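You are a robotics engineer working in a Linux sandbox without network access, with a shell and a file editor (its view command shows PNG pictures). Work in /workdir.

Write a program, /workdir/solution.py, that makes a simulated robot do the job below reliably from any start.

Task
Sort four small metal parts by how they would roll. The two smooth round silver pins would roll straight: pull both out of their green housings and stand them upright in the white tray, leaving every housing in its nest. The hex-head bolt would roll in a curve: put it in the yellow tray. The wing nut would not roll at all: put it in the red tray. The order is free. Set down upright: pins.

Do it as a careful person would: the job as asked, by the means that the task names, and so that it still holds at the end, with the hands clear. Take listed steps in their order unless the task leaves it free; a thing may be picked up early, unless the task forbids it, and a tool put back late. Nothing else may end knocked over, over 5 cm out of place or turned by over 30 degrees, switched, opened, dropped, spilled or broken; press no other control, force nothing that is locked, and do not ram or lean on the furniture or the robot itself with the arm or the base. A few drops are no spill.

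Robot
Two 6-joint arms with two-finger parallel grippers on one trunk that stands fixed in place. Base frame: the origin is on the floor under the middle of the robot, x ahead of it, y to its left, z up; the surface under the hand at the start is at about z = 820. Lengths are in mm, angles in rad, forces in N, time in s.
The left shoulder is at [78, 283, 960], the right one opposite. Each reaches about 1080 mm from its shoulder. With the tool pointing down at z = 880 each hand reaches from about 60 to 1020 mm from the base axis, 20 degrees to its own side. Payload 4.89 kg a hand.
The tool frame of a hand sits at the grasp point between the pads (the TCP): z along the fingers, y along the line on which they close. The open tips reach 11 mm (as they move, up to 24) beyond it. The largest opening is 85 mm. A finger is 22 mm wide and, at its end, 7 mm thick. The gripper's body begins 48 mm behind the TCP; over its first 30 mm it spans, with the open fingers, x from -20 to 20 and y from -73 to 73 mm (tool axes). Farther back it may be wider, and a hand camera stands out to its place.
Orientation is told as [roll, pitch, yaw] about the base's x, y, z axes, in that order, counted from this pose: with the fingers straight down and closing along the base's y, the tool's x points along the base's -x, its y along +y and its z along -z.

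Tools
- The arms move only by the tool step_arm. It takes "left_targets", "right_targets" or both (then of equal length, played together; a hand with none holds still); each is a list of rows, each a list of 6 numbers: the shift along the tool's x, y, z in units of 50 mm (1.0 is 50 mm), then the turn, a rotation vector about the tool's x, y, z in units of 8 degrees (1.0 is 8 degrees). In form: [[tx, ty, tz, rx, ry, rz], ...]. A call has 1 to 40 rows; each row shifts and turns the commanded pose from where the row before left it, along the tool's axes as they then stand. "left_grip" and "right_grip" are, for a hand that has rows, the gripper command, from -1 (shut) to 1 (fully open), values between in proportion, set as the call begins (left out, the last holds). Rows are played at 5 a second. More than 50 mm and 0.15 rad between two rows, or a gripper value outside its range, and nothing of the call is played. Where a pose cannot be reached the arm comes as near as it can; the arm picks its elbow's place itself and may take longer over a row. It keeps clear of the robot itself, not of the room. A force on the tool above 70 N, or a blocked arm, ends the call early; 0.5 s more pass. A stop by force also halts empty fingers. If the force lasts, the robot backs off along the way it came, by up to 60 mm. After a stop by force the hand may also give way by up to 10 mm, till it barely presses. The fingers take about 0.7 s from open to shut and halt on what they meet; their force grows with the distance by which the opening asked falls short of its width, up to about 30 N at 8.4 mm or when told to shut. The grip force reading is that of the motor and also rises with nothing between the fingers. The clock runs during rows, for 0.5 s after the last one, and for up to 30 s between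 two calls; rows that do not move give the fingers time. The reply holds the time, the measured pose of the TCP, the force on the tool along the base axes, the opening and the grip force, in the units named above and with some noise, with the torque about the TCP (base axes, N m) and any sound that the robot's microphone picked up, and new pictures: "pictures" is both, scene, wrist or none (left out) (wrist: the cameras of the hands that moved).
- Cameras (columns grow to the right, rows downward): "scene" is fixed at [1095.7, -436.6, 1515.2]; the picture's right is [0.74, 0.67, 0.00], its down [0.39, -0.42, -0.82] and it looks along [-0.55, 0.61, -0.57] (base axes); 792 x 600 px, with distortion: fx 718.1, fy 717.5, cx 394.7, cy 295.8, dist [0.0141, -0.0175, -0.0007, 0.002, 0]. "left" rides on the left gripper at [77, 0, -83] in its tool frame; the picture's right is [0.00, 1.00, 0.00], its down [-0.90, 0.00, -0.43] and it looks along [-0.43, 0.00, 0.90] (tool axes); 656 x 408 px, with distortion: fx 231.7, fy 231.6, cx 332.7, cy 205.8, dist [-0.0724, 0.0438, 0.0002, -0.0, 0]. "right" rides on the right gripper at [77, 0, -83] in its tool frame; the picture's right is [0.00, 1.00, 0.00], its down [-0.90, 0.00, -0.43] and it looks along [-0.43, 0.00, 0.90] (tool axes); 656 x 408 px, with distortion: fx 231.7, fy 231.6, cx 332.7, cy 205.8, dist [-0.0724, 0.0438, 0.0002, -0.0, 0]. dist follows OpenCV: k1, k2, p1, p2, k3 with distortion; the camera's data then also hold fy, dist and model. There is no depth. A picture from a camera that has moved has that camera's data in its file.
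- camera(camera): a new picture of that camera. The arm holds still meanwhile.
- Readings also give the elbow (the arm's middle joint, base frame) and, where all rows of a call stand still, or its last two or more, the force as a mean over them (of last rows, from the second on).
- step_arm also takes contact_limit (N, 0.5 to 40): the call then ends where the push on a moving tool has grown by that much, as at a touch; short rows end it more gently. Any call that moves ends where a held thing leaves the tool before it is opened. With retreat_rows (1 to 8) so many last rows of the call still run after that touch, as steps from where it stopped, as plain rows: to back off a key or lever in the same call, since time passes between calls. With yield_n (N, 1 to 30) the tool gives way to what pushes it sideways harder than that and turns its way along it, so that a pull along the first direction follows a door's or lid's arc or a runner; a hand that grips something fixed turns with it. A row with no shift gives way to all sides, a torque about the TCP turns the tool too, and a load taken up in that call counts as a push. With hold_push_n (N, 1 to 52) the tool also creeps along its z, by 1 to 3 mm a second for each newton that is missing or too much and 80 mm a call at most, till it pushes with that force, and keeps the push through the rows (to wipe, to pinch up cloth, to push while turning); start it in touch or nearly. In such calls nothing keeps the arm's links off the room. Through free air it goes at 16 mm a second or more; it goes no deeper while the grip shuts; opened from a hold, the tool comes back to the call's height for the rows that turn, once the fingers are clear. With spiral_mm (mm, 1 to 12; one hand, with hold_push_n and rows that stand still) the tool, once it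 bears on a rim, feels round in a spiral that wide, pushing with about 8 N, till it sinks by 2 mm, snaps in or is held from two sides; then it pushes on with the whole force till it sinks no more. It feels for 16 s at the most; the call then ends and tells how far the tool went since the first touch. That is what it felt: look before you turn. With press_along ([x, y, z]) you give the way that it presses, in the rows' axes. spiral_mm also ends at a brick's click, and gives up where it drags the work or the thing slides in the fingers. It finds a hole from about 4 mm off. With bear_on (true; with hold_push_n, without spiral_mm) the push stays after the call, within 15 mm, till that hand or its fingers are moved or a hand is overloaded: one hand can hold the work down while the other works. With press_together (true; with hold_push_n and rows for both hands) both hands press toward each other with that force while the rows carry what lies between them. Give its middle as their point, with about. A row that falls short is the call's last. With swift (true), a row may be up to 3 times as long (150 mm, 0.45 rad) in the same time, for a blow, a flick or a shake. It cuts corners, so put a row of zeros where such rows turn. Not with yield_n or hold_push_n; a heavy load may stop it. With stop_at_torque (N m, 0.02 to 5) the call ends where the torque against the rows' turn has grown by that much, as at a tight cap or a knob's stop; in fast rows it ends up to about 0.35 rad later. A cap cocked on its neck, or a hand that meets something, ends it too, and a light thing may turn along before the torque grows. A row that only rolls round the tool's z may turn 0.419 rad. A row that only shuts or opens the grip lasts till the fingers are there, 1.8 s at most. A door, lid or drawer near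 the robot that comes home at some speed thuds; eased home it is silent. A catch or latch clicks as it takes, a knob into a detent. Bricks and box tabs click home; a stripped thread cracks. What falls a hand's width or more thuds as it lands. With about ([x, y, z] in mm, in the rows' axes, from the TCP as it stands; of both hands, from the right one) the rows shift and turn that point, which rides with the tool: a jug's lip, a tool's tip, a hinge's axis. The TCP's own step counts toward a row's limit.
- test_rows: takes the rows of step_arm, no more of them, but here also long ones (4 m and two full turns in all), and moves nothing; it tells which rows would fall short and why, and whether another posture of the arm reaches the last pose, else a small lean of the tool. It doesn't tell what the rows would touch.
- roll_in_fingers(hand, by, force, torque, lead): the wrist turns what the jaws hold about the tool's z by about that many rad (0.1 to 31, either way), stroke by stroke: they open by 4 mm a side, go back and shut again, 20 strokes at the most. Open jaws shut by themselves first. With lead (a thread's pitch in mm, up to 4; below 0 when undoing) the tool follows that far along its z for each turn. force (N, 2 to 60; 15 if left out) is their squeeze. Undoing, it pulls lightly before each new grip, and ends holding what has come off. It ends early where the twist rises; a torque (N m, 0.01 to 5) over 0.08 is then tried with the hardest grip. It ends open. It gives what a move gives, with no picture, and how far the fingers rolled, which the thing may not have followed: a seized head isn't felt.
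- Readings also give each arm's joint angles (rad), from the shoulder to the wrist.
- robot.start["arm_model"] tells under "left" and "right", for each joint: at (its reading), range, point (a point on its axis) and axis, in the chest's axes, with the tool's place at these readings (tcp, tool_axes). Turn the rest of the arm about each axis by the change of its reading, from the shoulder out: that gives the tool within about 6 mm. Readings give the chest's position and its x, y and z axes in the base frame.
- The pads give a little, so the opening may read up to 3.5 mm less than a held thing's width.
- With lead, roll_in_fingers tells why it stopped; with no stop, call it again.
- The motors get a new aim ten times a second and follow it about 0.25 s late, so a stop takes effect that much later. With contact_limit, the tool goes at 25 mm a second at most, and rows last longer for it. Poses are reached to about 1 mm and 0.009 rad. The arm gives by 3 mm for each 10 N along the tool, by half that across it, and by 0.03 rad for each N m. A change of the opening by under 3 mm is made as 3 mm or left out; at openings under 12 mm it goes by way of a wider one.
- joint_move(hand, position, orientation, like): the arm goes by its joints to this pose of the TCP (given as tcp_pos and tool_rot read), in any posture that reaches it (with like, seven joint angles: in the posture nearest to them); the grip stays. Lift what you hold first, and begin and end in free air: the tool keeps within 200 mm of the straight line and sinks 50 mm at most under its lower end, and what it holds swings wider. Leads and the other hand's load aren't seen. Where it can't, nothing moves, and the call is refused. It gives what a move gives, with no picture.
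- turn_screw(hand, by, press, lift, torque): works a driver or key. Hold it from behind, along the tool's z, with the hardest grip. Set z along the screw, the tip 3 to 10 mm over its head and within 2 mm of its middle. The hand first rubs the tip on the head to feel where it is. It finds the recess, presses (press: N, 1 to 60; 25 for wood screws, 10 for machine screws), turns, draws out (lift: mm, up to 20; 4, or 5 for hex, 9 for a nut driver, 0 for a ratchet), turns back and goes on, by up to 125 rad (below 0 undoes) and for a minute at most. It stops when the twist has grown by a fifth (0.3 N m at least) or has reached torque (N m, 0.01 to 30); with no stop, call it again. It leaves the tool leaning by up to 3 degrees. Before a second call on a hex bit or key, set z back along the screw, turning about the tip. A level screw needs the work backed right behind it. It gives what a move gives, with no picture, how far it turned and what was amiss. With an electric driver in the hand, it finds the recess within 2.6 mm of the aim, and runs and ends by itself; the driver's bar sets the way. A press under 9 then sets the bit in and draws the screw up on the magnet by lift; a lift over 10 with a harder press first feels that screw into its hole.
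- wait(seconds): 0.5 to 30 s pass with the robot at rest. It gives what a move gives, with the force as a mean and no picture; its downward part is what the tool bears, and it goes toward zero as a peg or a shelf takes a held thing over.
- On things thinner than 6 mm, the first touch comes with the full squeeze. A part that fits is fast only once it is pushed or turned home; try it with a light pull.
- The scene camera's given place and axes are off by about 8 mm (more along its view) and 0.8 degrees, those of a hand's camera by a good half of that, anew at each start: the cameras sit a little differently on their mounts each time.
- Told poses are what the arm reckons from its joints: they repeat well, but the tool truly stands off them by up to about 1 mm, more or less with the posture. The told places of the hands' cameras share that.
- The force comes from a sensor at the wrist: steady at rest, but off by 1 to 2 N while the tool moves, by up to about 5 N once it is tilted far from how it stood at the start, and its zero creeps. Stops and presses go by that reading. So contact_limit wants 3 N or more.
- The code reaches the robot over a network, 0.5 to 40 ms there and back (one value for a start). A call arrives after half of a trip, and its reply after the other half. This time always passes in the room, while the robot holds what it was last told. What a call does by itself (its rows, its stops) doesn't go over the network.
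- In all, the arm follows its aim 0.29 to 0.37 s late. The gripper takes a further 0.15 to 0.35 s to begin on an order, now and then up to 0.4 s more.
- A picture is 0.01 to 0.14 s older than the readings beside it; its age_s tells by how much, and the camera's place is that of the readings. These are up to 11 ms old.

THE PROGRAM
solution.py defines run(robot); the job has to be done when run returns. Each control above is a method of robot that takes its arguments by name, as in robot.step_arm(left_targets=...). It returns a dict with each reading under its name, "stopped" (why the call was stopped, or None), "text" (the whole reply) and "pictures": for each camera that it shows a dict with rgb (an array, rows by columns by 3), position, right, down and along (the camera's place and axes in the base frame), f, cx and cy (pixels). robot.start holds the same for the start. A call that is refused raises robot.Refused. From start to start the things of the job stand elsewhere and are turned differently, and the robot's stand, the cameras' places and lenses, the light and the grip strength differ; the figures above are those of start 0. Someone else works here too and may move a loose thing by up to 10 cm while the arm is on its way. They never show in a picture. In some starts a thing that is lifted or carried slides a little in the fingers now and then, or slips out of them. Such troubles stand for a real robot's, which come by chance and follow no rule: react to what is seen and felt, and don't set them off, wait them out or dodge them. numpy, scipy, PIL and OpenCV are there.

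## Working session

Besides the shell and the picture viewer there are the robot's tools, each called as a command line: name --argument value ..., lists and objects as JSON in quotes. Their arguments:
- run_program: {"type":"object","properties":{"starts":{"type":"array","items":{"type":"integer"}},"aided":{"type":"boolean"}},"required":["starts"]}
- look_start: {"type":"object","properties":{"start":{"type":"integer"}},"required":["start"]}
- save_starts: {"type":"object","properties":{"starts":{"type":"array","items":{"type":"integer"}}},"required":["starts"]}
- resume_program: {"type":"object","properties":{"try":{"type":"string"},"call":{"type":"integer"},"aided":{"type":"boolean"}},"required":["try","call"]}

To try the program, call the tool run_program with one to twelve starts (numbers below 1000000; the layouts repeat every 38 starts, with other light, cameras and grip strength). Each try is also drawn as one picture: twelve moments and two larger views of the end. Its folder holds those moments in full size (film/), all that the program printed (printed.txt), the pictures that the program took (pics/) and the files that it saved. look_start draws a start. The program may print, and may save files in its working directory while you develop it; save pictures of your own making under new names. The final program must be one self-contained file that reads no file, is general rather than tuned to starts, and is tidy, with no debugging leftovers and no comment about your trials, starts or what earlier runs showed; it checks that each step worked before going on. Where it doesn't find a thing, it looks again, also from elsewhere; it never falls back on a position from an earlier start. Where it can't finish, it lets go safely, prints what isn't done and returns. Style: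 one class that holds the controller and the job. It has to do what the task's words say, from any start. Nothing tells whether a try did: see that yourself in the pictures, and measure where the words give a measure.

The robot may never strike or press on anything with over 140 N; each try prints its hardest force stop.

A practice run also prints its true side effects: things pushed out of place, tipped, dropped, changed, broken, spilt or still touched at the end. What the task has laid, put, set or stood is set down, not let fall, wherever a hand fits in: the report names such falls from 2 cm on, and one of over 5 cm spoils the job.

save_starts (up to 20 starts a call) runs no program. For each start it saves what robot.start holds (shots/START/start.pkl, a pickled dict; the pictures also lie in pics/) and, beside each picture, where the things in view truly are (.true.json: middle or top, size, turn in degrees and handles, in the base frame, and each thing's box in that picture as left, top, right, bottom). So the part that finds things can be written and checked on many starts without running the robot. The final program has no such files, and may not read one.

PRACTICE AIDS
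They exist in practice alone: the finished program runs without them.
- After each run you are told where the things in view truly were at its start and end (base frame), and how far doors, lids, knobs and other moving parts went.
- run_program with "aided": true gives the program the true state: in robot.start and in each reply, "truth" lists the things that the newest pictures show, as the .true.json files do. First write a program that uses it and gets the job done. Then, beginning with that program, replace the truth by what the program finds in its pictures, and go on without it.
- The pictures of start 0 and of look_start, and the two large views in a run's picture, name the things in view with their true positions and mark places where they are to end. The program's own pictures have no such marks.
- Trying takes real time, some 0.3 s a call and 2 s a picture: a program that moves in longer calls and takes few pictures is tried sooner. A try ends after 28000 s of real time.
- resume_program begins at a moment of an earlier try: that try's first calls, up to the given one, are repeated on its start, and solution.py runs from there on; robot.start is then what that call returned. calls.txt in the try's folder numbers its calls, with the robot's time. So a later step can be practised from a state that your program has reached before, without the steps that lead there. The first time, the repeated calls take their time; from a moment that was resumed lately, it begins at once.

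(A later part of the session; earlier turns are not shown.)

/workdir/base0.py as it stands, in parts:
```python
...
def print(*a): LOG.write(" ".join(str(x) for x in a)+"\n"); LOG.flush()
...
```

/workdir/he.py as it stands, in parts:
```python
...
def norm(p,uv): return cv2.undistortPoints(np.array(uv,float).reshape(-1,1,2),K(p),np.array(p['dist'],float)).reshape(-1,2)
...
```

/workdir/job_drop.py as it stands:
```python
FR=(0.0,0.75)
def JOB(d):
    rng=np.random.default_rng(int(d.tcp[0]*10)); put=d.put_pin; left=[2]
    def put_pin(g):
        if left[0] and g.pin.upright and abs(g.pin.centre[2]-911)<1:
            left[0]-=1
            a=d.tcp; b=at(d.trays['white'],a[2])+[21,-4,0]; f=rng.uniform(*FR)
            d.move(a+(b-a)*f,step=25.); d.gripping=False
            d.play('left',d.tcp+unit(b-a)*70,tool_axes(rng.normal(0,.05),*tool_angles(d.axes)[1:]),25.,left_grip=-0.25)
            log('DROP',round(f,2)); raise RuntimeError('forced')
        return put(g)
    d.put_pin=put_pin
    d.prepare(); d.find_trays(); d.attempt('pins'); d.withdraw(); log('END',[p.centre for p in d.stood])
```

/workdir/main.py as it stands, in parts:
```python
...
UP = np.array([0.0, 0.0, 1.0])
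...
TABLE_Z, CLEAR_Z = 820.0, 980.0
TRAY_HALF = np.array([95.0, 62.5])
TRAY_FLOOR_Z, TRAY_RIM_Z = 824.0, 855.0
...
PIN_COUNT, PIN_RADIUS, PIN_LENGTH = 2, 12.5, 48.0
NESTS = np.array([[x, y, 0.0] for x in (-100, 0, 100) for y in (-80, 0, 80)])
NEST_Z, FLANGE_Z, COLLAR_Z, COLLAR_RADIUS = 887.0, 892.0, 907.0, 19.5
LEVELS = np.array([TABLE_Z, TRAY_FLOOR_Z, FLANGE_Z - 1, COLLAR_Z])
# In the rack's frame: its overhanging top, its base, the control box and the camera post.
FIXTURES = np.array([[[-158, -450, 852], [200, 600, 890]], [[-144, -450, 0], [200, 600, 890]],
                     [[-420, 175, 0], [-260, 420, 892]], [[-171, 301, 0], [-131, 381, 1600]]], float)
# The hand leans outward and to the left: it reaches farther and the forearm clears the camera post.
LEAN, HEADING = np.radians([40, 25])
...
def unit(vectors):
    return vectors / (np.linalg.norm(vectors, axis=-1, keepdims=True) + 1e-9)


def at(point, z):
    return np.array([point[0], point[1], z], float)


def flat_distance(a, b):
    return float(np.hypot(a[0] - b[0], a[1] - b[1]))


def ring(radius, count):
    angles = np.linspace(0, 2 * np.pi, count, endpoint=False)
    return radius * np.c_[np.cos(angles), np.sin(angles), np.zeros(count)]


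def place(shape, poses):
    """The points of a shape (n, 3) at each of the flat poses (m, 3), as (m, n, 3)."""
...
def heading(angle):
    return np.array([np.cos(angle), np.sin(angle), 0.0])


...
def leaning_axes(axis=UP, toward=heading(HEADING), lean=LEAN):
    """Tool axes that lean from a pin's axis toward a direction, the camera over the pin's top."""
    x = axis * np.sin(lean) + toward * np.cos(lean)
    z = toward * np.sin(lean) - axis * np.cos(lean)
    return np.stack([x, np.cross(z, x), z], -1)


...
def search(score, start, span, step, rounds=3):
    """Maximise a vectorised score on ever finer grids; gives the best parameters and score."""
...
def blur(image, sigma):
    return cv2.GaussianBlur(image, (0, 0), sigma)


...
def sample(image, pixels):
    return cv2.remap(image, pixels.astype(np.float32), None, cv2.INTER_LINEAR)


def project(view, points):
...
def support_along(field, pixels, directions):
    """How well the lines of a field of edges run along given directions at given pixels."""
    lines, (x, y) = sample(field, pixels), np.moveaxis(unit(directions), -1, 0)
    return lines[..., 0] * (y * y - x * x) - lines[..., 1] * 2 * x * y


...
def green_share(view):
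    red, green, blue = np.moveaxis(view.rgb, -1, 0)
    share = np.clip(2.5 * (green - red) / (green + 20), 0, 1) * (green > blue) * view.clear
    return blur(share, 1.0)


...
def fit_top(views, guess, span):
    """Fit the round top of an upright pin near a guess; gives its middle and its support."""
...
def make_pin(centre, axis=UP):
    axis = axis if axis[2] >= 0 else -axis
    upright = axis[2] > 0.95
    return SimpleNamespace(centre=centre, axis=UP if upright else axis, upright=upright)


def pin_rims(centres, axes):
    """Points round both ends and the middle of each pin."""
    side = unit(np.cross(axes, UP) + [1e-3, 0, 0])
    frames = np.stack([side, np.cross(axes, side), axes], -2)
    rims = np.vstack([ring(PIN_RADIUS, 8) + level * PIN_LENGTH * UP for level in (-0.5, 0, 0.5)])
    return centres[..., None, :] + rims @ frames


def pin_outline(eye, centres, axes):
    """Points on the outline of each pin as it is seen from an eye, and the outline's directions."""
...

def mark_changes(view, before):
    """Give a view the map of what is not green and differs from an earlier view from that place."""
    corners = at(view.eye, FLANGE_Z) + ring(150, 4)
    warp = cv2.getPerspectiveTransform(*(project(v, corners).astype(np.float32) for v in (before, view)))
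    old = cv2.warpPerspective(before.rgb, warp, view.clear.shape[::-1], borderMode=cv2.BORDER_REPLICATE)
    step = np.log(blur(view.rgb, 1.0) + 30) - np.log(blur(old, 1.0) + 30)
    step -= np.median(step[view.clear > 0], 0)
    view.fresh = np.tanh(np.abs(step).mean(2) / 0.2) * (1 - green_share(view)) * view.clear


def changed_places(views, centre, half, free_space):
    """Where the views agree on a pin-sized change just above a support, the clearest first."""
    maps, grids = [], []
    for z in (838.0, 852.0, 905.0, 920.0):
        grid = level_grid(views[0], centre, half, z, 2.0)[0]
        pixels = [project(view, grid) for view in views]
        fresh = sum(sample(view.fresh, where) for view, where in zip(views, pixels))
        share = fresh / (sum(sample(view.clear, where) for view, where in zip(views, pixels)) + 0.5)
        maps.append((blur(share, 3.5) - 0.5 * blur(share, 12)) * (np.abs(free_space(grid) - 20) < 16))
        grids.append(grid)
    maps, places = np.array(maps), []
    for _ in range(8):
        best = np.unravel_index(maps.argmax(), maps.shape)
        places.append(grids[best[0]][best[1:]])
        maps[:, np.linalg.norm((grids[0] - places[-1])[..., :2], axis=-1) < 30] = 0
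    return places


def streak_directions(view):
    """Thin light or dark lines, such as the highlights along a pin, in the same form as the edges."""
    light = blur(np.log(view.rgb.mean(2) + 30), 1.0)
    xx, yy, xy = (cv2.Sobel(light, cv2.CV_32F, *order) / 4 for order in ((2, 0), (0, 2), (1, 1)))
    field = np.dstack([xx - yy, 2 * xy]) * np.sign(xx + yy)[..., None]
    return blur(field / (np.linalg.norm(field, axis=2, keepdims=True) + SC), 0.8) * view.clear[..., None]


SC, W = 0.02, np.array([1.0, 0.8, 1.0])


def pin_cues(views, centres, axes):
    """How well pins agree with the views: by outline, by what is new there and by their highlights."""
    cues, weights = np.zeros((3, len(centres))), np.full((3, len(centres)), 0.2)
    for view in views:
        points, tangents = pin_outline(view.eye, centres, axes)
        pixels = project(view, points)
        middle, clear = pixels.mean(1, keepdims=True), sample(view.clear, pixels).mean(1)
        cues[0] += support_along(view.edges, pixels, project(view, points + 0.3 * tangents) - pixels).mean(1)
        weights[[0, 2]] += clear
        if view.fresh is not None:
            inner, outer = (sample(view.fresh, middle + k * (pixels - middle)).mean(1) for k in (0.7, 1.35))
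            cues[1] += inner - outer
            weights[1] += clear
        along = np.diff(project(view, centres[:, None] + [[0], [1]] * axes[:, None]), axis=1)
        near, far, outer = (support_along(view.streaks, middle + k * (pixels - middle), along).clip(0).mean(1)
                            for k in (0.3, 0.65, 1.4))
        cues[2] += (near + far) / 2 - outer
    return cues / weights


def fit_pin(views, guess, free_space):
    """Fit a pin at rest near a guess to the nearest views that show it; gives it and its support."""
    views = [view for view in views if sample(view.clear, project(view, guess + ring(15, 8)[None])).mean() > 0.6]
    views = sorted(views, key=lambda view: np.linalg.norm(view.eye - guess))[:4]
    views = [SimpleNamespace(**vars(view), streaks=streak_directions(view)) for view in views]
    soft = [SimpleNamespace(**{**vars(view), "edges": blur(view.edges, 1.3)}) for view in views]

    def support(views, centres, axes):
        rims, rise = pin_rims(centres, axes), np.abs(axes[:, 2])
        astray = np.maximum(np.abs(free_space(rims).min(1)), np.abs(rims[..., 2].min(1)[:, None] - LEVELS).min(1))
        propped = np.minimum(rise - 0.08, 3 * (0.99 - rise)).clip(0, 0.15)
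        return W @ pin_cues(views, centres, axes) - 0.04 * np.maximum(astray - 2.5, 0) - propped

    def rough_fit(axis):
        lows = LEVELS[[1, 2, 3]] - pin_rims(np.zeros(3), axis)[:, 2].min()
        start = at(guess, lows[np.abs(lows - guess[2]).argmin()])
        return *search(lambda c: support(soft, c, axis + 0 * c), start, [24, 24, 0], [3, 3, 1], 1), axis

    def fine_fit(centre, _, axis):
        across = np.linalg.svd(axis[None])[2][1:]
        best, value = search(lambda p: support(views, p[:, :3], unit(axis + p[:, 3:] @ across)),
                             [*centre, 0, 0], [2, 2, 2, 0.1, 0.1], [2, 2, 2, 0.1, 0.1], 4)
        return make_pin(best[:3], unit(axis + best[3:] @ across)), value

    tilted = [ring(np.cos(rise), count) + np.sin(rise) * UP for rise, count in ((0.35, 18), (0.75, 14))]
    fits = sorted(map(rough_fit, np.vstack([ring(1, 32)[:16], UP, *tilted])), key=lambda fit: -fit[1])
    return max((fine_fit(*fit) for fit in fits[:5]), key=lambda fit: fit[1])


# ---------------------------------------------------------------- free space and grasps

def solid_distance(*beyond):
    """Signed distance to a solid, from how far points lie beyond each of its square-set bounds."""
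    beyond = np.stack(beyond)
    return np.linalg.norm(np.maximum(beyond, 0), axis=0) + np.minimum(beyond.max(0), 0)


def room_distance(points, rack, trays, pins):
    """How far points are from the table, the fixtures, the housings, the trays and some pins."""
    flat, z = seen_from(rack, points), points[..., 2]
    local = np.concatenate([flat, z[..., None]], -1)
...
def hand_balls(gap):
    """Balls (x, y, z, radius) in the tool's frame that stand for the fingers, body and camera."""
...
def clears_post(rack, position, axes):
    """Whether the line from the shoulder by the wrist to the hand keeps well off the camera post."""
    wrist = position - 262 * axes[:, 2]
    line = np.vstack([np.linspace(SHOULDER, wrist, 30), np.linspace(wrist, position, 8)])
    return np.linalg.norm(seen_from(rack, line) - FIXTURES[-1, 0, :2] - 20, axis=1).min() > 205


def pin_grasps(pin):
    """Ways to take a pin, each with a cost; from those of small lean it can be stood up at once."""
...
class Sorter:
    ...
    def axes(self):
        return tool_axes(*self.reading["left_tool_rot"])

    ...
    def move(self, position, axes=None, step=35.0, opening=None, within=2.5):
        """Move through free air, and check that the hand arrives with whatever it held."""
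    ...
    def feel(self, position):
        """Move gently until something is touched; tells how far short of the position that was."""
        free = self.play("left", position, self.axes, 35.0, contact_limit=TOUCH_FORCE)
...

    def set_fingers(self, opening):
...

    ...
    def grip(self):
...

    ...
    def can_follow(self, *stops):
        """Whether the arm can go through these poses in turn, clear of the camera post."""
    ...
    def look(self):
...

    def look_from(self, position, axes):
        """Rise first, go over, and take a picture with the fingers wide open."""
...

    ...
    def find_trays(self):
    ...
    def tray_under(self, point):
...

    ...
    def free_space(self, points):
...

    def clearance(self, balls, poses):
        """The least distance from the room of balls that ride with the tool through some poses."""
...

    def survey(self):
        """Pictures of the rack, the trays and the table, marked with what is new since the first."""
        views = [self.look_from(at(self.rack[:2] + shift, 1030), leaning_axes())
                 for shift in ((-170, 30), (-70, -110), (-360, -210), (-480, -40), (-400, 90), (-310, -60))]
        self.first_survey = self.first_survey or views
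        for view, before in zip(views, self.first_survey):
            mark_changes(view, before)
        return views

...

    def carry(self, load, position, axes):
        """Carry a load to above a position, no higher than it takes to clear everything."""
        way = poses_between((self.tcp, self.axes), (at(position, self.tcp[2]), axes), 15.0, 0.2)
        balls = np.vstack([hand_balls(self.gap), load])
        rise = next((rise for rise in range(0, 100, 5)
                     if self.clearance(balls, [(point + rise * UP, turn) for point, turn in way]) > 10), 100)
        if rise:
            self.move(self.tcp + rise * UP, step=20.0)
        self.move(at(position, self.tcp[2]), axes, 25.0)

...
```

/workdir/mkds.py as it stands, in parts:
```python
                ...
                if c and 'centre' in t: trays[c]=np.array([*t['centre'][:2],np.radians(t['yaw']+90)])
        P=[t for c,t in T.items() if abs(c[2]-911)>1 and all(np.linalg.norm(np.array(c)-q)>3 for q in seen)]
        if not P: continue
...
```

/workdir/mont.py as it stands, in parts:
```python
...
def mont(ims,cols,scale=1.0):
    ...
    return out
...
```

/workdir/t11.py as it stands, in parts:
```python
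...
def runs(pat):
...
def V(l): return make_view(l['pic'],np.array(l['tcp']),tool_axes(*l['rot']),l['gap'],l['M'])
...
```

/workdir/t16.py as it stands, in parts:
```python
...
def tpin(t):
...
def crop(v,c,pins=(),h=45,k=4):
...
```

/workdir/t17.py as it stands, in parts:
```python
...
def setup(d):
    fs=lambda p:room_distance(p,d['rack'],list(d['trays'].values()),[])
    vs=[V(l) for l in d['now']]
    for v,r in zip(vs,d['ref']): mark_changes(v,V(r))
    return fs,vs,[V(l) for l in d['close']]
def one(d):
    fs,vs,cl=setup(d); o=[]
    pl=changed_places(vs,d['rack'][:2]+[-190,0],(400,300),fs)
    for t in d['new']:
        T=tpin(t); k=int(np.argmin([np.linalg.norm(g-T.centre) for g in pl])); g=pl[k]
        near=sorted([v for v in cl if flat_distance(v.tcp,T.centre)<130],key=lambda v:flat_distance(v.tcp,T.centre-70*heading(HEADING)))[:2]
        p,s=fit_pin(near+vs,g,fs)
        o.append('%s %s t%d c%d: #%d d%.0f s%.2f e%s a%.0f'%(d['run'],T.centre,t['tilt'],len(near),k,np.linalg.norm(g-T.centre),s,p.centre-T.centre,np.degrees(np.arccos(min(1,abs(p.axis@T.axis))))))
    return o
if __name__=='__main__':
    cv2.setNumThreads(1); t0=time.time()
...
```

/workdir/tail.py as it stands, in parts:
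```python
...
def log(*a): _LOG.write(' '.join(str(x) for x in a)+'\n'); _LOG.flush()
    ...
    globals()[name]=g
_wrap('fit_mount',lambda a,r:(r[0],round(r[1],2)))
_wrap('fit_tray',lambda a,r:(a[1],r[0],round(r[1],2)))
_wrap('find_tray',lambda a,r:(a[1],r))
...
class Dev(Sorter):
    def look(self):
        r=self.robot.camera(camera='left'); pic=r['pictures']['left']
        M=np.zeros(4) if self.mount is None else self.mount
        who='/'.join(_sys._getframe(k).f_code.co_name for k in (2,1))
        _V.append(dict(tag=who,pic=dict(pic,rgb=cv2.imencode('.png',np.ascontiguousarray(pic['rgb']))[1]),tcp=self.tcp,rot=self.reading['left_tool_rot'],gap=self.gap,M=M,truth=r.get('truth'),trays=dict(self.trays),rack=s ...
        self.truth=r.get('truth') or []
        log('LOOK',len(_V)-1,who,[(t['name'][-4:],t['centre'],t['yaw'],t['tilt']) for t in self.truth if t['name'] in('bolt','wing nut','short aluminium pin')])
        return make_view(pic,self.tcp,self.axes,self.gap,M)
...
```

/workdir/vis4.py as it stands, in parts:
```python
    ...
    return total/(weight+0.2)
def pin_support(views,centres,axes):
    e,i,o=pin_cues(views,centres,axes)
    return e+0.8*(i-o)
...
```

```bash
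cd /workdir && python - <<'E'
s=open('/workdir/main.py').read()
def rep(a,b,n=1):
    global s
    assert s.count(a)==n,(a,s.count(a)); s=s.replace(a,b)
def between(a,b,new):
    global s
    i=s.index(a); j=s.index(b,i); s=s[:i]+new+s[j:]
between('def mark_changes','def changed_places','''def hide_rims(view, trays):
    """Blank the trays' rims in a view: they pass for a pin's side, and a falling pin shifts them."""
    for tray in trays:
        corners = np.array([[-1, -1, 0], [-1, 1, 0], [1, 1, 0], [1, -1, 0]]) * [*(TRAY_HALF - 1), 0]
        rim = place(np.linspace(corners, np.roll(corners, -1, 0), 8, axis=1).reshape(-1, 3) + TRAY_RIM_Z * UP, tray)
        cv2.polylines(view.clear, np.round(project(view, rim)).astype(np.int32), True, 0.0, 5)
    view.edges *= view.clear[..., None]
    return view


def mark_changes(view, before):
    """Give a view the map of what is not green and differs from an earlier view from that place."""
    corners = at(view.eye, FLANGE_Z) + ring(150, 4)
    warp = cv2.getPerspectiveTransform(*(project(v, corners).astype(np.float32) for v in (before, view)))
    old, known = (cv2.warpPerspective(image, warp, view.clear.shape[::-1]) for image in (before.rgb, before.clear))
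    step = np.log(blur(view.rgb, 1.0) + 30) - np.log(blur(old, 1.0) + 30)
    step -= np.median(step[view.clear > 0], 0)
    view.fresh = np.tanh(np.abs(step).mean(2) / 0.2) * (1 - green_share(view)) * view.clear * known


''')
between('def fit_pin','# ---------------------------------------------------------------- free space','''def fit_pin(views, guess, free_space):
    """Fit a pin at rest near a guess to the nearest views that show it; gives it and its support."""
    views = [view for view in views if sample(view.clear, project(view, guess + ring(15, 8)[None])).mean() > 0.5]
    views = sorted(views, key=lambda view: np.linalg.norm(view.eye - guess))[:4]
    views = [SimpleNamespace(**vars(view), streaks=streak_directions(view)) for view in views]
    soft = [SimpleNamespace(**{**vars(view), "edges": blur(view.edges, 1.3)}) for view in views]
    levels = (TRAY_FLOOR_Z - 1,) if guess[2] < 875 else (FLANGE_Z - 1, COLLAR_Z)

    def unrest(centres, axes):
        """How far pins sink into the room or float above it."""
        rims = pin_rims(centres, axes)
        room, height = free_space(rims), rims[..., 2] - rims[..., 2].min(-1, keepdims=True)
        return np.maximum(-room.min(-1) - 1.5, (room + height).min(-1)).clip(1) - 1

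    def support(views, centres, axes):
        propped = (np.abs(axes[:, 2]) - 0.08).clip(0, 0.15)
        return W @ pin_cues(views, centres, axes) - 0.04 * unrest(centres, axes) - propped

    def rough_fit(axis):
        start = at(guess, levels[0] - pin_rims(np.zeros(3), axis)[:, 2].min())
        return *search(lambda c: support(soft, c, axis + 0 * c), start, [24, 24, 0], [3, 3, 1], 1), axis

    def fine_fit(centre, _, axis):
        across = np.linalg.svd(axis[None])[2][1:]
        best, value = search(lambda p: support(views, p[:, :3], unit(axis + p[:, 3:] @ across)),
                             [*centre, 0, 0], [2, 2, 2, 0.1, 0.1], [2, 2, 2, 0.1, 0.1], 4)
        return make_pin(best[:3], unit(axis + best[3:] @ across)), value

    if len(views) < 2:
        return make_pin(guess), 0.0
    for level in levels:
        top, value = fit_top(views[:2], at(guess, level + PIN_LENGTH), 28)
        pin = make_pin(top - PIN_LENGTH / 2 * UP)
        if DBG is not None: DBG.append(round(value, 2))
        if value > 0.55 and unrest(pin.centre, UP) < 5:
            return pin, 2 * value
    tilted = [ring(np.cos(rise), count) + np.sin(rise) * UP for rise, count in ((0.35, 18), (0.75, 14), (1.1, 8))]
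    fits = sorted(map(rough_fit, np.vstack([ring(1, 32)[:16], *tilted])), key=lambda fit: -fit[1])
    return max((fine_fit(*fit) for fit in fits[:5]), key=lambda fit: fit[1])


DBG = None
''')
rep("LEVELS = np.array([TABLE_Z, TRAY_FLOOR_Z, FLANGE_Z - 1, COLLAR_Z])\n","")
open('/workdir/main.py','w').write(s)
t=open('/workdir/t17.py').read()
t=t.replace("vs=[V(l) for l in d['now']]","vs=[hide_rims(V(l),d['trays'].values()) for l in d['now']]").replace("mark_changes(v,V(r))","mark_changes(v,hide_rims(V(r),d['trays0'].values()))").replace("[V(l) for l in d['close']]","[hide_rims(V(l),d['trays'].values()) for l in d['close']]")
t=t.replace("        p,s=fit_pin(near+vs,g,fs)","        main.DBG=[]; p,s=fit_pin(near+vs,g,fs)").replace("a%.0f'%(","a%.0f %s'%(").replace("abs(p.axis@T.axis))))))","abs(p.axis@T.axis)))),main.DBG))")
open('/workdir/t17.py','w').write(t)
m=open('/workdir/mkds.py').read()
m=m.replace("np.linalg.norm(np.array(c)-q)>3 for q in seen)]","np.linalg.norm(np.array(c)-q)>3 for q in seen) and c[2]!=872]\n        P=[t for i,t in enumerate(P) if all(np.linalg.norm(np.array(t['centre'])-u['centre'])>12 for u in P[i+1:])]")
open('/workdir/mkds.py','w').write(m)
E
python mkds.py; OMP_NUM_THREADS=1 python t17.py
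```

```text
28 30
0740 [823. 132. 903.] t90 c0: #0 d4 s1.17 e[ 2. 2. -2.] a3 [0.31, 0.28]
0740 [809. 185. 903.] t90 c0: #1 d3 s1.04 e[-1. -0. 1.] a6 [0.21, 0.27]
0741 [829. 124. 904.] t87 c0: #0 d12 s1.20 e[-1. 3. -1.] a7 [0.23, 0.28]
0741 [643. 94. 848.] t0 c0: #1 d15 s1.11 e[-1. 3. -1.] a0 [0.55]
0742 [610. 28. 848.] t0 c0: #0 d11 s1.43 e[ 2. 2. -1.] a0 [0.72]
0742 [707. -3. 833.] t90 c0: #1 d20 s1.14 e[0. 3. 2.] a4 [0.24]
0744 [821. 83. 903.] t90 c0: #0 d4 s1.19 e[ 0. 1. -1.] a2 [0.19, 0.24]
0744 [841. 125. 902.] t90 c0: #1 d4 s1.29 e[ 1. 2. -1.] a2 [0.27, 0.23]
0744 [822. 79. 902.] t90 c0: #0 d4 s1.10 e[1. 2. 0.] a6 [0.22, 0.23]
0746 [581. -22. 837.] t90 c0: #2 d15 s1.06 e[ 1. -12. -0.] a4 [0.22]
0746 [713. 112. 833.] t90 c0: #1 d21 s1.06 e[-6. 0. 2.] a5 [0.2]
0751 [816. 161. 903.] t90 c0: #0 d6 s1.32 e[ 2. -1. -2.] a2 [0.31, 0.25]
0753 [626. 0. 848.] t0 c0: #0 d18 s1.59 e[-0. 0. -1.] a0 [0.79]
0753 [514. 127. 836.] t90 c0: #0 d18 s2.07 e[-5. 3. 12.] a32 [0.2]
0756 [910. 150. 917.] t3 c0: #4 d15 s2.20 e[ 2. 1. -2.] a0 [1.1]
0940 [812. 144. 902.] t90 c2: #0 d5 s1.26 e[ 1. 0. -2.] a2 [0.23, 0.18]
0940 [818. 134. 903.] t90 c2: #0 d13 s1.35 e[ 1. 0. -0.] a2 [0.49, 0.24]
0940 [824. 92. 902.] t90 c2: #1 d13 s1.48 e[-0. 1. 2.] a2 [0.36, 0.3]
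0940 [626. 54. 836.] t90 c2: #3 d16 s1.08 e[ 0. 0. -0.] a1 [0.27]
0940 [628. 55. 848.] t0 c1: #1 d11 s0.57 e[ 10. -6. -14.] a89 [0.35]
0942 [807. 78. 904.] t87 c2: #0 d6 s1.39 e[ 2. 2. -2.] a1 [0.25, 0.21]
0942 [754. 52. 931.] t0 c2: #1 d11 s1.69 e[1. 1. 0.] a0 [0.41, 0.85]
0942 [620. 2. 848.] t0 c0: #1 d10 s1.36 e[ 1. 3. -1.] a0 [0.68]
0942 [736. 99. 904.] t94 c2: #0 d14 s1.28 e[-0. 1. -1.] a5 [0.33, 0.22]
0946 [664. 36. 836.] t90 c2: #2 d18 s0.96 e[ -2. -10. 2.] a4 [0.27]
0946 [731. 44. 914.] t0 c2: #0 d7 s1.51 e[-1. -0. 1.] a0 [0.75]
0946 [635. 4. 848.] t0 c2: #0 d11 s1.36 e[-0. 0. -1.] a0 [0.68]
0953 [515. -14. 836.] t90 c2: #1 d18 s1.72 e[-3. 4. 12.] a33 [0.22]
0953 [784. 11. 931.] t0 c2: #3 d14 s1.84 e[-0. -0. 0.] a0 [0.27, 0.92]
0953 [627. -46. 848.] t0 c0: #0 d12 s1.67 e[-0. 0. -1.] a0 [0.83]
65.68412446975708
```

```bash
cd /workdir && cat > t18.py <<'E'
from t17 import *
ims=[]
for d in D:
  for t in d['new']:
    T=tpin(t)
    if T.centre[2]>840: continue
    fs,vs,cl=setup(d); g=T.centre
    near=sorted([v for v in cl if flat_distance(v.tcp,T.centre)<130],key=lambda v:flat_distance(v.tcp,T.centre-70*heading(HEADING)))[:2]
    views=[v for v in near+vs if sample(v.clear,project(v,g+ring(15,8)[None])).mean()>0.5]
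    views=sorted(views,key=lambda v:np.linalg.norm(v.eye-g))[:4]
    for v in views: v.streaks=streak_directions(v)
    o=np.arange(-15,16,3); C=g+o[:,None]*unit(np.cross(UP,T.axis)); q=pin_cues(views,C,T.axis+0*C)
    print(d['run'],g,len(views)); print((q*100).round().astype(int))
    v=[v for v in views if v.fresh is not None][0]
    for im in (v.rgb,np.dstack([v.fresh*255]*3),np.dstack([np.linalg.norm(v.edges,axis=2)*200]*3).clip(0,255),np.dstack([np.linalg.norm(v.streaks,axis=2)*255]*3)):
        ims.append(crop(SimpleNamespace(**{**vars(v),'rgb':im}),g,[(T,(0,0,255))],36,3))
cv2.imwrite('v/m1.png',mont(ims,8,1))
E
python t18.py
```

```text
0742 [707.  -3. 833.] 4
[[19 25 10  7 24 30 23 19 12 12 16]
 [18 25 21 28 32 39 33 29 23 19 16]
 [13 18 19 26 24 23 22 24 24 30 31]]
0746 [581. -22. 837.] 2
[[19 27 27 19 32 48 16 24 29 39 18]
 [16 12 16 14  3  5  3  1 19 33 39]
 [ 9 18 25 37 33 33 31 35 34 35 31]]
0746 [713. 112. 833.] 3
[[25 31 20 29 40 37 30 29 25 20 12]
 [-9 10 27 39 33 30 24 25 20 20 13]
 [ 6 19 16 28 27 27 23 21 19 15  8]]
0753 [514. 127. 836.] 2
[[ 0  9 15 27 32 40 52 51 31 14 16]
 [25 33 46 52 57 53 58 59 38 25 15]
 [11 19 32 45 54 57 52 44 42 34 19]]
0940 [626.  54. 836.] 4
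[[37 44 39 36 35 56 30 28 29 23 22]
 [18 22 14  6 10 14 10 17 14 14 19]
 [14 23 30 33 33 39 38 37 28 20 14]]
0946 [664.  36. 836.] 4
[[29 34 39 27 34 54 39 41 40 41 37]
 [26 34 23 12 -4 -5  6 11 21 24 24]
 [29 36 32 34 29 31 29 31 31 23 14]]
0953 [515. -14. 836.] 4
[[17 23 32 47 53 36 27 37 25 17 14]
 [-9 -5  2 20  5  4  9 25 28 27 19]
 [15 22 17 30 36 50 49 48 36 27 16]]
```

View /workdir/v/m1.png

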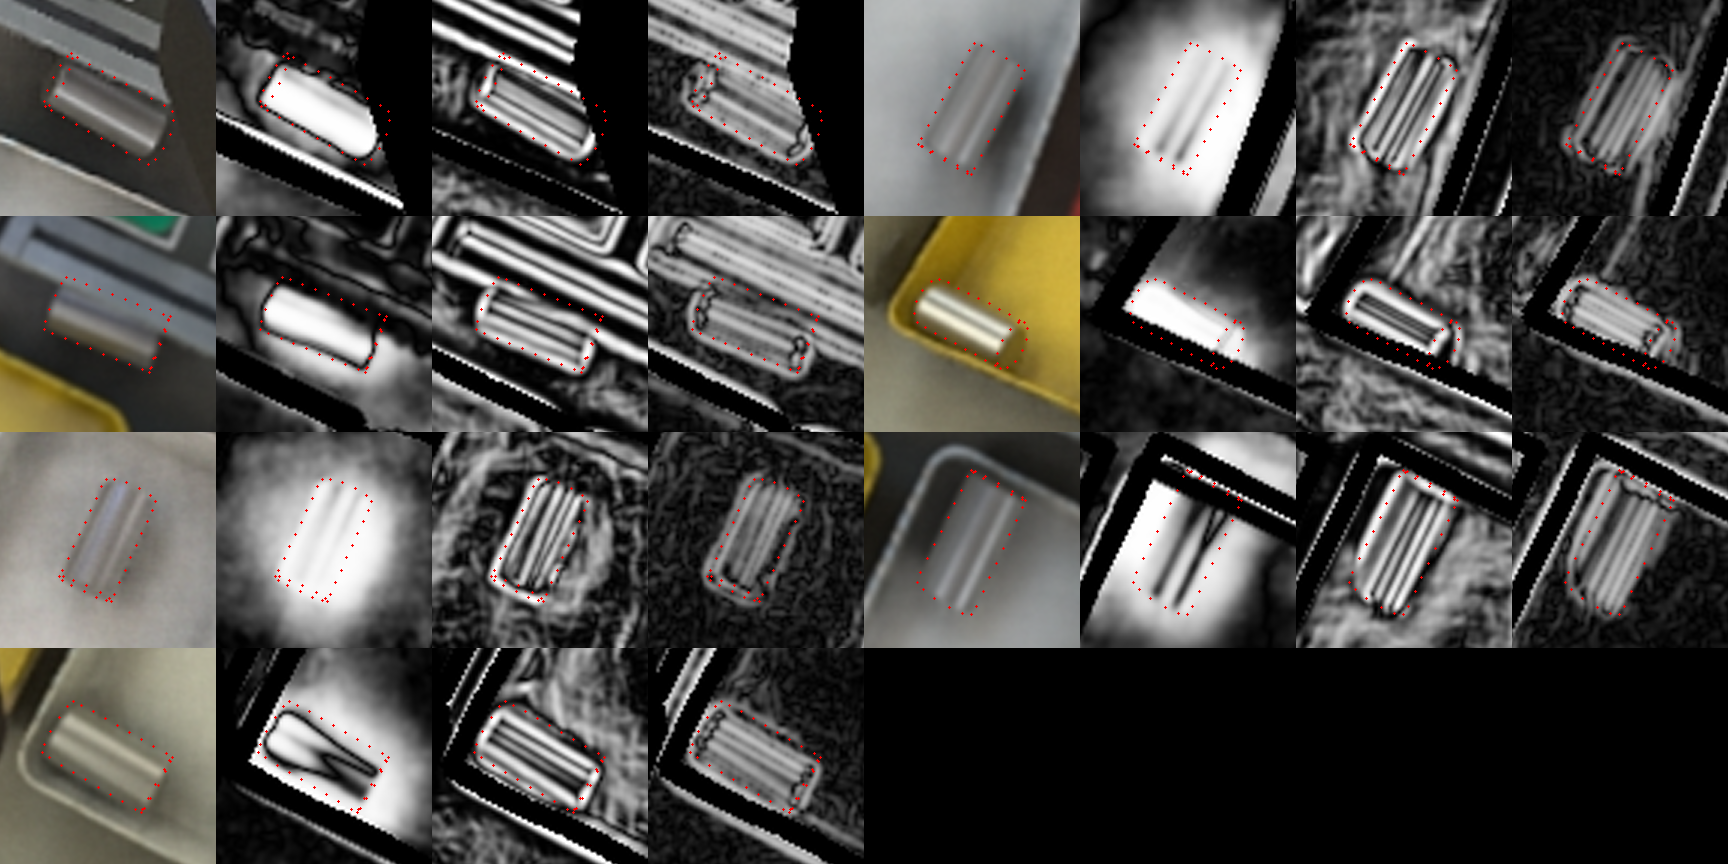

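```bash
cd /workdir && python - <<'E'
s=open('/workdir/main.py').read()
def rep(a,b,n=1):
    global s
    assert s.count(a)==n,(a,s.count(a)); s=s.replace(a,b)
def between(a,b,new):
    global s
    i=s.index(a); j=s.index(b,i); s=s[:i]+new+s[j:]
between('    step = np.log(blur(view.rgb','def changed_places','''    new, old = (np.log(blur(rgb, 0.9) + 30) for rgb in (view.rgb, old))
    change = blur(np.abs(new - old - blur(new - old, 2.5)).mean(2), 1.0)
    jitter = 0.3 * blur(np.abs(old - blur(old, 2.5)).mean(2), 1.0) + 3 * np.median(change[view.clear > 0])
    view.fresh = change ** 2 / (change ** 2 + jitter ** 2) * (1 - green_share(view)) * view.clear * known


''')
between('    cues, weights = np.zeros','def fit_pin','''    shapes, changes = [], []
    for view in views:
        points, tangents = pin_outline(view.eye, centres, axes)
        pixels = project(view, points)
        middle = pixels.mean(1, keepdims=True)
        core, inner, outer = (middle + scale * (pixels - middle) for scale in (0.3, 0.7, 1.4))
        outline = support_along(view.edges, pixels, project(view, points + 0.3 * tangents) - pixels)
        along = np.diff(project(view, centres[:, None] + [[0], [1]] * axes[:, None]), axis=1)
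        streaks = [support_along(view.streaks, where, along).clip(0) for where in (core, inner, outer)]
        shapes.append([outline.mean(1), ((streaks[0] + streaks[1]) / 2 - streaks[2]).mean(1)])
        if view.fresh is not None:
            changes.append((sample(view.fresh, inner) - sample(view.fresh, outer)).mean(1))
    return np.vstack([np.mean(shapes, 0), np.mean(changes or [0 * centres[:, 0]], 0)])


''')
rep("W = 0.02, np.array([1.0, 0.8, 1.0])","W = 0.02, np.array([1.0, 1.0, 0.8])")
open('/workdir/main.py','w').write(s)
E
python t18.py;  OMP_NUM_THREADS=1 python t17.py | awk '{$2=$2};1' | cut -d'[' -f1-3
```

```text
0742 [707.  -3. 833.] 4
[[15 21  8  6 21 27 20 16 10 10 14]
 [10 15 14 20 20 20 17 20 19 26 27]
 [12 20 22 22 25 31 32 26 21 22 16]]
0746 [581. -22. 837.] 2
[[21 30 30 21 36 53 17 27 32 41 16]
 [ 9 20 27 39 35 36 33 38 35 36 28]
 [13 20 26 39 54 52 37 39 43 51 49]]
0746 [713. 112. 833.] 3
[[21 26 17 26 37 35 28 28 24 20 12]
 [ 5 15 10 24 23 23 20 18 17 16  8]
 [ 0 15 22 23 30 31 32 31 26 23 19]]
0753 [514. 127. 836.] 2
[[ 0 10 16 28 30 34 42 42 24 11 13]
 [11 20 31 44 48 46 40 37 30 26 15]
 [21 31 50 69 69 51 39 42 25 23 17]]
0940 [626.  54. 836.] 4
[[35 42 37 35 34 54 29 27 28 23 22]
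 [13 22 26 30 30 37 35 35 27 19 13]
 [15 19 23 36 35 38 44 33 27 22 11]]
0946 [664.  36. 836.] 4
[[26 33 40 29 36 56 41 44 42 43 39]
 [25 34 31 35 29 31 29 33 31 24 16]
 [19 39 42 45 39 32 30 41 34 30 23]]
0953 [515. -14. 836.] 4
[[15 21 28 39 43 28 22 35 25 18 15]
 [13 19 15 26 29 38 39 44 36 28 17]
 [-2  7 16 39 38 41 48 56 47 40 29]]
0740 [823. 132. 903.] t90 c0: #1 d19 s1.11 e[ 0. 2. -1.] a2 
0740 [809. 185. 903.] t90 c0: #1 d7 s1.05 e[-2. -1. 1.] a7 
0741 [829. 124. 904.] t87 c0: #1 d14 s1.22 e[-1. 3. -1.] a7 
0741 [643. 94. 848.] t0 c0: #3 d16 s1.11 e[-1. 3. -1.] a0 
0742 [610. 28. 848.] t0 c0: #2 d13 s1.43 e[ 2. 2. -1.] a0 
0742 [707. -3. 833.] t90 c0: #0 d22 s0.95 e[0. 3. 1.] a4 
0744 [821. 83. 903.] t90 c0: #0 d3 s1.18 e[ 0. 1. -0.] a2 
0744 [841. 125. 902.] t90 c0: #1 d13 s1.32 e[ 1. 2. -1.] a2 
0744 [822. 79. 902.] t90 c0: #2 d21 s1.12 e[ 1. 2. -0.] a6 
0746 [581. -22. 837.] t90 c0: #0 d17 s1.34 e[ 0. 1. -2.] a3 
0746 [713. 112. 833.] t90 c0: #0 d25 s0.90 e[-2. 1. -1.] a9 
0751 [816. 161. 903.] t90 c0: #1 d15 s1.35 e[ 1. -1. -2.] a2 
0753 [626. 0. 848.] t0 c0: #4 d6 s0.56 e[6. 1. 0.] a0 
0753 [514. 127. 836.] t90 c0: #0 d19 s1.43 e[ 4. -0. 1.] a5 
0756 [910. 150. 917.] t3 c0: #2 d13 s2.20 e[ 2. 1. -2.] a0 
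0940 [812. 144. 902.] t90 c2: #0 d14 s1.12 e[2. 2. 1.] a5 
0940 [818. 134. 903.] t90 c2: #2 d14 s1.48 e[ 6. -42. -1.] a30 
0940 [824. 92. 902.] t90 c2: #0 d7 s1.47 e[0. 1. 0.] a2 
0940 [626. 54. 836.] t90 c2: #0 d12 s1.28 e[ 0. 1. -1.] a1 
0940 [628. 55. 848.] t0 c1: #4 d17 s0.48 e[ 6. 8. -13.] a87 
0942 [807. 78. 904.] t87 c2: #0 d20 s1.32 e[ 2. 2. -2.] a2 
0942 [754. 52. 931.] t0 c2: #1 d12 s1.69 e[1. 1. 0.] a0 
0942 [620. 2. 848.] t0 c0: #3 d17 s1.36 e[ 1. 3. -1.] a0 
0942 [736. 99. 904.] t94 c2: #0 d11 s1.35 e[-0. 2. -1.] a5 
0946 [664. 36. 836.] t90 c2: #0 d16 s1.17 e[-0. 1. -0.] a2 
0946 [731. 44. 914.] t0 c2: #1 d7 s1.51 e[-1. -0. 1.] a0 
0946 [635. 4. 848.] t0 c2: #1 d14 s1.36 e[-0. 0. -1.] a0 
0953 [515. -14. 836.] t90 c2: #0 d14 s1.34 e[ 5. -1. 3.] a3 
0953 [784. 11. 931.] t0 c2: #3 d13 s1.84 e[-0. -0. 0.] a0 
0953 [627. -46. 848.] t0 c0: #3 d4 s1.67 e[-0. 0. -1.] a0 
70.36007332801819 
```

```bash
cd /workdir && cat > t19.py <<'E'
from t16 import *
ims=[]
for pat in ('006_*','007_*','009_*'):
  for L in runs(pat):
    o=[]
    for l in L:
        for t in l['truth'] or []:
            if 'alum' in t['name'] and t['centre'][2]==848 and l['rot'][1]>.5 and flat_distance(l['tcp'],t['centre'])<170:
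                v=V(l); top=np.array(t['centre'])+24*UP
                if sample(v.clear,project(v,top+ring(14,8)[None])).min()<.9: continue
                p,s=fit_top([v],top,12); d=(top-v.eye); o.append('%d,%d:%d'%(d[0],d[1],s*100)+('!' if flat_distance(p,top)>5 else '')+('c' if d[2]>-230 else ''))
                if s<0.62 and len(ims)<16: ims.append(crop(v,top,[],30,3))
    if o: print(L[0]['run'],' '.join(list(dict.fromkeys(o))[:12]))
cv2.imwrite('v/m1.png',mont(ims,8,1))
E
python t19.py
```

```text
006_start1 5,2:95c 52,8:83 66,2:91c 65,1:87c 5,1:88c
006_start15 3,-3:104c 52,3:74 62,-4:81c 63,-3:86c 4,-3:75c
006_start18 3,5:113c 48,16:102 62,5:101c 63,5:109c 4,5:113c
006_start30 4,0:93c 54,9:65 63,1:74c 63,0:75c 3,1:69c
007_start41 78,46:69 -60,-44:85
007_start42 37,37:70 34,38:80
007_start53 60,53:78 60,53:84
009_start40 96,29:63c 60,13:85 96,29:59c 96,29:74c 24,28:89c
009_start42 93,29:81c 48,9:91 92,29:83c 48,9:84 92,29:88c 23,29:102c 93,29:84c
009_start46 96,27:66c 65,12:56 98,28:69c 32,-44:88c -5,38:66c 65,12:65 97,27:74c 32,-41:89c -7,41:69c 65,14:62 97,27:52c 65,7:76c
009_start53 98,28:57c 61,8:83 97,28:55c 146,50:78c
```

View /workdir/v/m1.png

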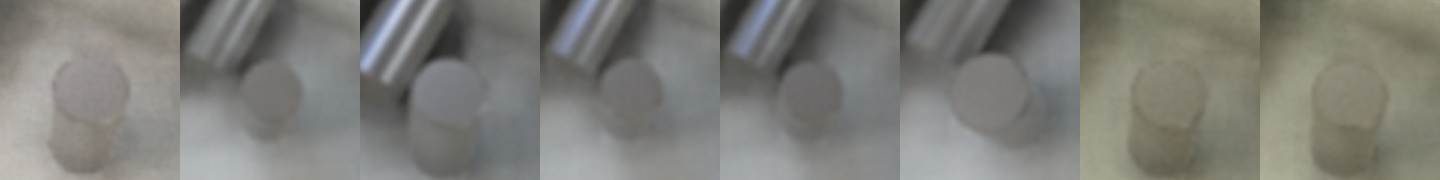

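```bash
cd /workdir && python - <<'E'
s=open('/workdir/main.py').read()
def rep(a,b,n=1):
    global s
    assert s.count(a)==n,(a,s.count(a)); s=s.replace(a,b)
def between(a,b,new):
    global s
    i=s.index(a); j=s.index(b,i); s=s[:i]+new+s[j:]
between('    if len(views) < 2:','# ---------------------------------------------------------------- free space','''    def upright_fit(level):
        top, value = fit_top(views[:2], at(guess, level + PIN_LENGTH), 28)
        centre = top - PIN_LENGTH / 2 * UP
        return make_pin(centre), 2 * value - 0.2 - 0.04 * unrest(centre, UP)

    if len(views) < 2:
        return make_pin(guess), 0.0
    tilted = [ring(np.cos(rise), count) + np.sin(rise) * UP for rise, count in ((0.35, 18), (0.75, 14), (1.1, 8))]
    rough = sorted(map(rough_fit, np.vstack([ring(1, 32)[:16], *tilted])), key=lambda fit: -fit[1])
    return max([*map(upright_fit, levels), *(fine_fit(*fit) for fit in rough[:5])], key=lambda fit: fit[1])


''')
rep("SC, W = 0.02, np.array([1.0, 1.0, 0.8])\n\n\n","")
rep("keepdims=True) + SC)","keepdims=True) + 0.02)")
rep("def pin_cues(","def pin_support(")
rep("W @ pin_cues(","pin_support(")
rep("        shapes.append([outline.mean(1), ((streaks[0] + streaks[1]) / 2 - streaks[2]).mean(1)])","        shapes.append((outline + (streaks[0] + streaks[1]) / 2 - streaks[2]).mean(1))")
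rep("    return np.vstack([np.mean(shapes, 0), np.mean(changes or [0 * centres[:, 0]], 0)])","    return np.mean(shapes, 0) + 0.8 * np.mean(changes or [0.0], 0)")
open('/workdir/main.py','w').write(s)
E
cat > t20.py <<'E'
from t17 import *
def two(d):
    fs,vs,cl=setup(d); pl=changed_places(vs,d['rack'][:2]+[-190,0],(400,300),fs); o=[]
    for g in pl:
        p,s=fit_pin(vs,g,fs); t=min(d['all'],key=lambda t:np.linalg.norm(p.centre-t['centre'])); e=np.linalg.norm(p.centre-t['centre'])
        o.append((s,'%d%s'%(s*100,('T' if e<7 else '~%d'%e) if e<30 else '@%d,%d,%d'%tuple(p.centre) if s>.75 else '')))
    return d['run']+' '+' '.join(x for _,x in sorted(o,reverse=True))
if __name__=='__main__':
    cv2.setNumThreads(1); t0=time.time()
    with Pool(2) as p: print('\n'.join(p.map(two,D)))
    print(time.time()-t0)
E
OMP_NUM_THREADS=1 python t20.py
```

```text
0740 110T 110T 68 60 0 0 0 0
0740 113T 113T 104T 104T 73 64 53 0
0741 122T 122T 74 68 63 59 58 0
0741 120T 120T 90T 70 69 66 65 52
0742 123T 69 62 59 53 51 50 0
0742 111T 95T 79@1012,-217,908 78@1016,-218,911 72 69 56 52
0744 117T 117T 67 53 0 0 0 0
0744 131T 131T 114T 112T 72 66 58 0
0746 133T 133T 69 62 0 0 0 0
0746 132T 132T 90T 84@842,-207,900 71 70 69T 0
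0751 135T 135T 90@848,-110,899 80@829,-105,901 69 56 0 0
0753 63 56T 38 0 0 0 0 0
0753 143T 143T 72 67 66 63 0 0
0756 200T 200T 79@1086,186,902 74 73~14 70 60 47
0940 110T 110T 62 60 32 0 0 0
0940 118T 118T 118T 105T 105T 75@986,195,914 64 50
0940 137T 123T 120T 120T 75@986,195,914 69 67 64
0940 120T 120T 77@987,195,914 63 63 50T 43 0
0942 101T 101T 73 66 63 58 55 55
0942 172T 95T 95T 72 72 71 54 0
0942 116T 116T 107T 107T 72 59 55 55
0942 132T 132T 120T 76@1111,137,831 63 55 0 0
0946 118T 114~7 65 37 0 0 0 0
0946 114~8 110~7 79T 79T 70 70 63 0
0946 109~8 107~8 105T 70 70 68 62 0
0953 143T 129T 66 58 52 50 0 0
0953 166T 143T 130T 67 66 58 57 49
0953 146T 145T 129T 72 69 63 60 0
420.3742341995239
```

```bash
cd /workdir && python - <<'E'
s=open('/workdir/main.py').read()
def rep(a,b,n=1):
    global s
    assert s.count(a)==n,(a,s.count(a)); s=s.replace(a,b)
def between(a,b,new):
    global s
    i=s.index(a); j=s.index(b,i); s=s[:i]+new+s[j:]
between('    def survey(self)','    def carry(self','''    def look_down(self, position):
        """A picture from the leaning hand, whose camera then looks almost straight down."""
        return hide_rims(self.look_from(position, leaning_axes()), self.trays.values())

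    def check_stood(self):
        """Look at each pin that was stood, and keep in mind only those that still stand in the tray."""
        pins, self.stood = self.stood, []
        for pin in pins:
            for shift in ((-10, -5, 0), (-30, -45, 0)):
                view = self.look_from(at(pin.centre, 950) + shift, leaning_axes())
                top, support = fit_top([view], pin.centre + PIN_LENGTH / 2 * UP, 12)
                if support > 0.52 and self.tray_under(top) == "white":
                    self.stood.append(make_pin(top - PIN_LENGTH / 2 * UP))
                    break

    def find_loose_pins(self):
        """Add the pins that lie or stand outside the housings, each confirmed by two closer looks."""
        self.find_trays()
        self.check_stood()
        views = self.survey(SURVEY)
        for view, before in zip(views, self.first_survey):
            mark_changes(view, before)
        places = changed_places(views, self.rack[:2] - [190, 0], (400, 300), self.free_space)
        fits = sorted((fit_pin(views, guess, self.free_space) for guess in places), key=lambda fit: -fit[1])
        for pin, support in fits:
            known = self.stood + self.other_pins
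            spots = [at(pin.centre, 965) + shift for shift in ((-20, -5, 0), (-50, -70, 0))]
            if (len(known) < PIN_COUNT and support > 0.4
                    and all(flat_distance(pin.centre, other.centre) > 20 for other in known)
                    and all(clears_post(self.rack, spot, leaning_axes()) for spot in spots)):
                pin, support = fit_pin([*map(self.look_down, spots), *views], pin.centre, self.free_space)
                if support > 0.8:
                    self.other_pins.append(pin)

    def survey(self, shifts):
        return [self.look_down(at(self.rack[:2] + shift, 1030)) for shift in shifts]

    def find_pins(self):
        """The pins that have not been stood in the white tray yet."""
        views = self.survey(SURVEY[:2] if self.first_survey else SURVEY)
        self.first_survey = self.first_survey or views
        fits = [fit_top(views[:2], at(nest, NEST_Z + PIN_LENGTH), 5) for nest in place(NESTS, self.rack)[0]]
        self.other_pins = [make_pin(top - PIN_LENGTH / 2 * UP) for top, support in fits if support > 0.5]
        if len(self.stood) + len(self.other_pins) < PIN_COUNT:
            self.find_loose_pins()
        if not self.other_pins:
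            raise LookupError("a pin was not found")
        return self.other_pins

    def choose_grasp(self, pins):
        """The grasp within reach that leaves the fingers most room and has not failed before."""
        self.move(at(self.trays["white"], CLEAR_Z), within=20.0)
        ranked = []
        for pin in pins:
            self.other_pins = [other for other in pins if other is not pin]
            for grasp, play in product(pin_grasps(pin), (12.0, 7.0, 4.0)):
                way = [(grasp.tcp + 5 * UP + far * grasp.back, grasp.axes) for far in range(0, 61, 12)]
                closing = np.vstack([hand_balls(grasp.width + gap) for gap in np.arange(0, 2 * play, 6)])
                room = min(self.clearance(hand_balls(grasp.width + 2 * play), way),
                           self.clearance(closing, way[:1]), play)
                misses = sum(np.linalg.norm(grasp.tcp - tcp) < 5 and grasp.axes[:, 1] @ across > 0.95
                             for tcp, across in self.misses)
                merit = min(room, 5) + room / 50 - grasp.cost - 3 * misses - pin.centre[0] / 1000
                if room > -1.5:
                    ranked.append((merit, grasp, grasp.width + 2 * play))
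        for _, grasp, opening in sorted(ranked, key=lambda entry: -entry[0]):
            hover = grasp.tcp + 55 * grasp.back
            if self.can_follow(*((position, grasp.axes) for position in
                                 (self.tcp, at(hover, max(hover[2], CLEAR_Z)), hover, grasp.tcp))):
                self.other_pins = [other for other in pins if other is not grasp.pin]
                return grasp, opening
        raise LookupError("the fingers cannot get at a pin")

    def take_pin(self, grasp, opening):
        hover, target = grasp.tcp + 55 * grasp.back, grasp.tcp
        self.move(self.tcp, grasp.axes, opening=opening)
        self.move(at(hover, max(hover[2], CLEAR_Z)), grasp.axes)
        self.move(hover, grasp.axes)
        if grasp.pin.upright:
            expected = grasp.pin.centre + PIN_LENGTH / 2 * UP
            top, support = fit_top([self.look()], expected, 8)
            if support < 0.45:
                raise RuntimeError("the pin is no longer where it was")
            target = target + top - expected
            self.move(target + 25 * UP, grasp.axes)
        self.misses.append((target, grasp.axes[:, 1]))
        short = self.feel(target)
        if short > 5:
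            self.move(hover, step=10.0)
            raise RuntimeError("a finger landed on something")
        if short:
            self.move(self.tcp + 2 * grasp.back)
        self.grip()
        if not -4 < self.gap - grasp.width < 1.5:
            self.gripping = False
            self.set_fingers(opening)
            self.move(hover, step=10.0)
            raise RuntimeError("the fingers did not close on the pin alone")
        self.misses.pop()
        self.move(self.tcp + 32 * grasp.back, step=10.0)

''')
rep("# The hand leans outward","SURVEY = ((-170, 30), (-70, -110), (-360, -210), (-480, -40), (-400, 90), (-310, -60))\n# The hand leans outward")
open('/workdir/main.py','w').write(s)
t=open('/workdir/tail.py').read()
t=t.replace("for k in (2,1))","for k in (4,3,2))").replace("round(r[1],2)))\nclass","round(float(r[1]),2)))\nclass")
open('/workdir/tail.py','w').write(t)
E
sed -i "s/if l.startswith('    fit_pin') and L.*: print('  close'/if l.startswith('    fit_pin') and any(x.startswith('LOOK') and 'survey' not in x and 'loose' in x for x in L[i-3:i]): print('  close'/" show.py
sed -i "s/re.sub(r'\\\\s+',' ',l.split('->')\[1\])/re.sub(r'\\\\s+|array','',l.split('->')[1])/" show.py
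cat main.py tail.py job_drop.py > solution.py; python -c "import solution"
```

```text
(no output)
```

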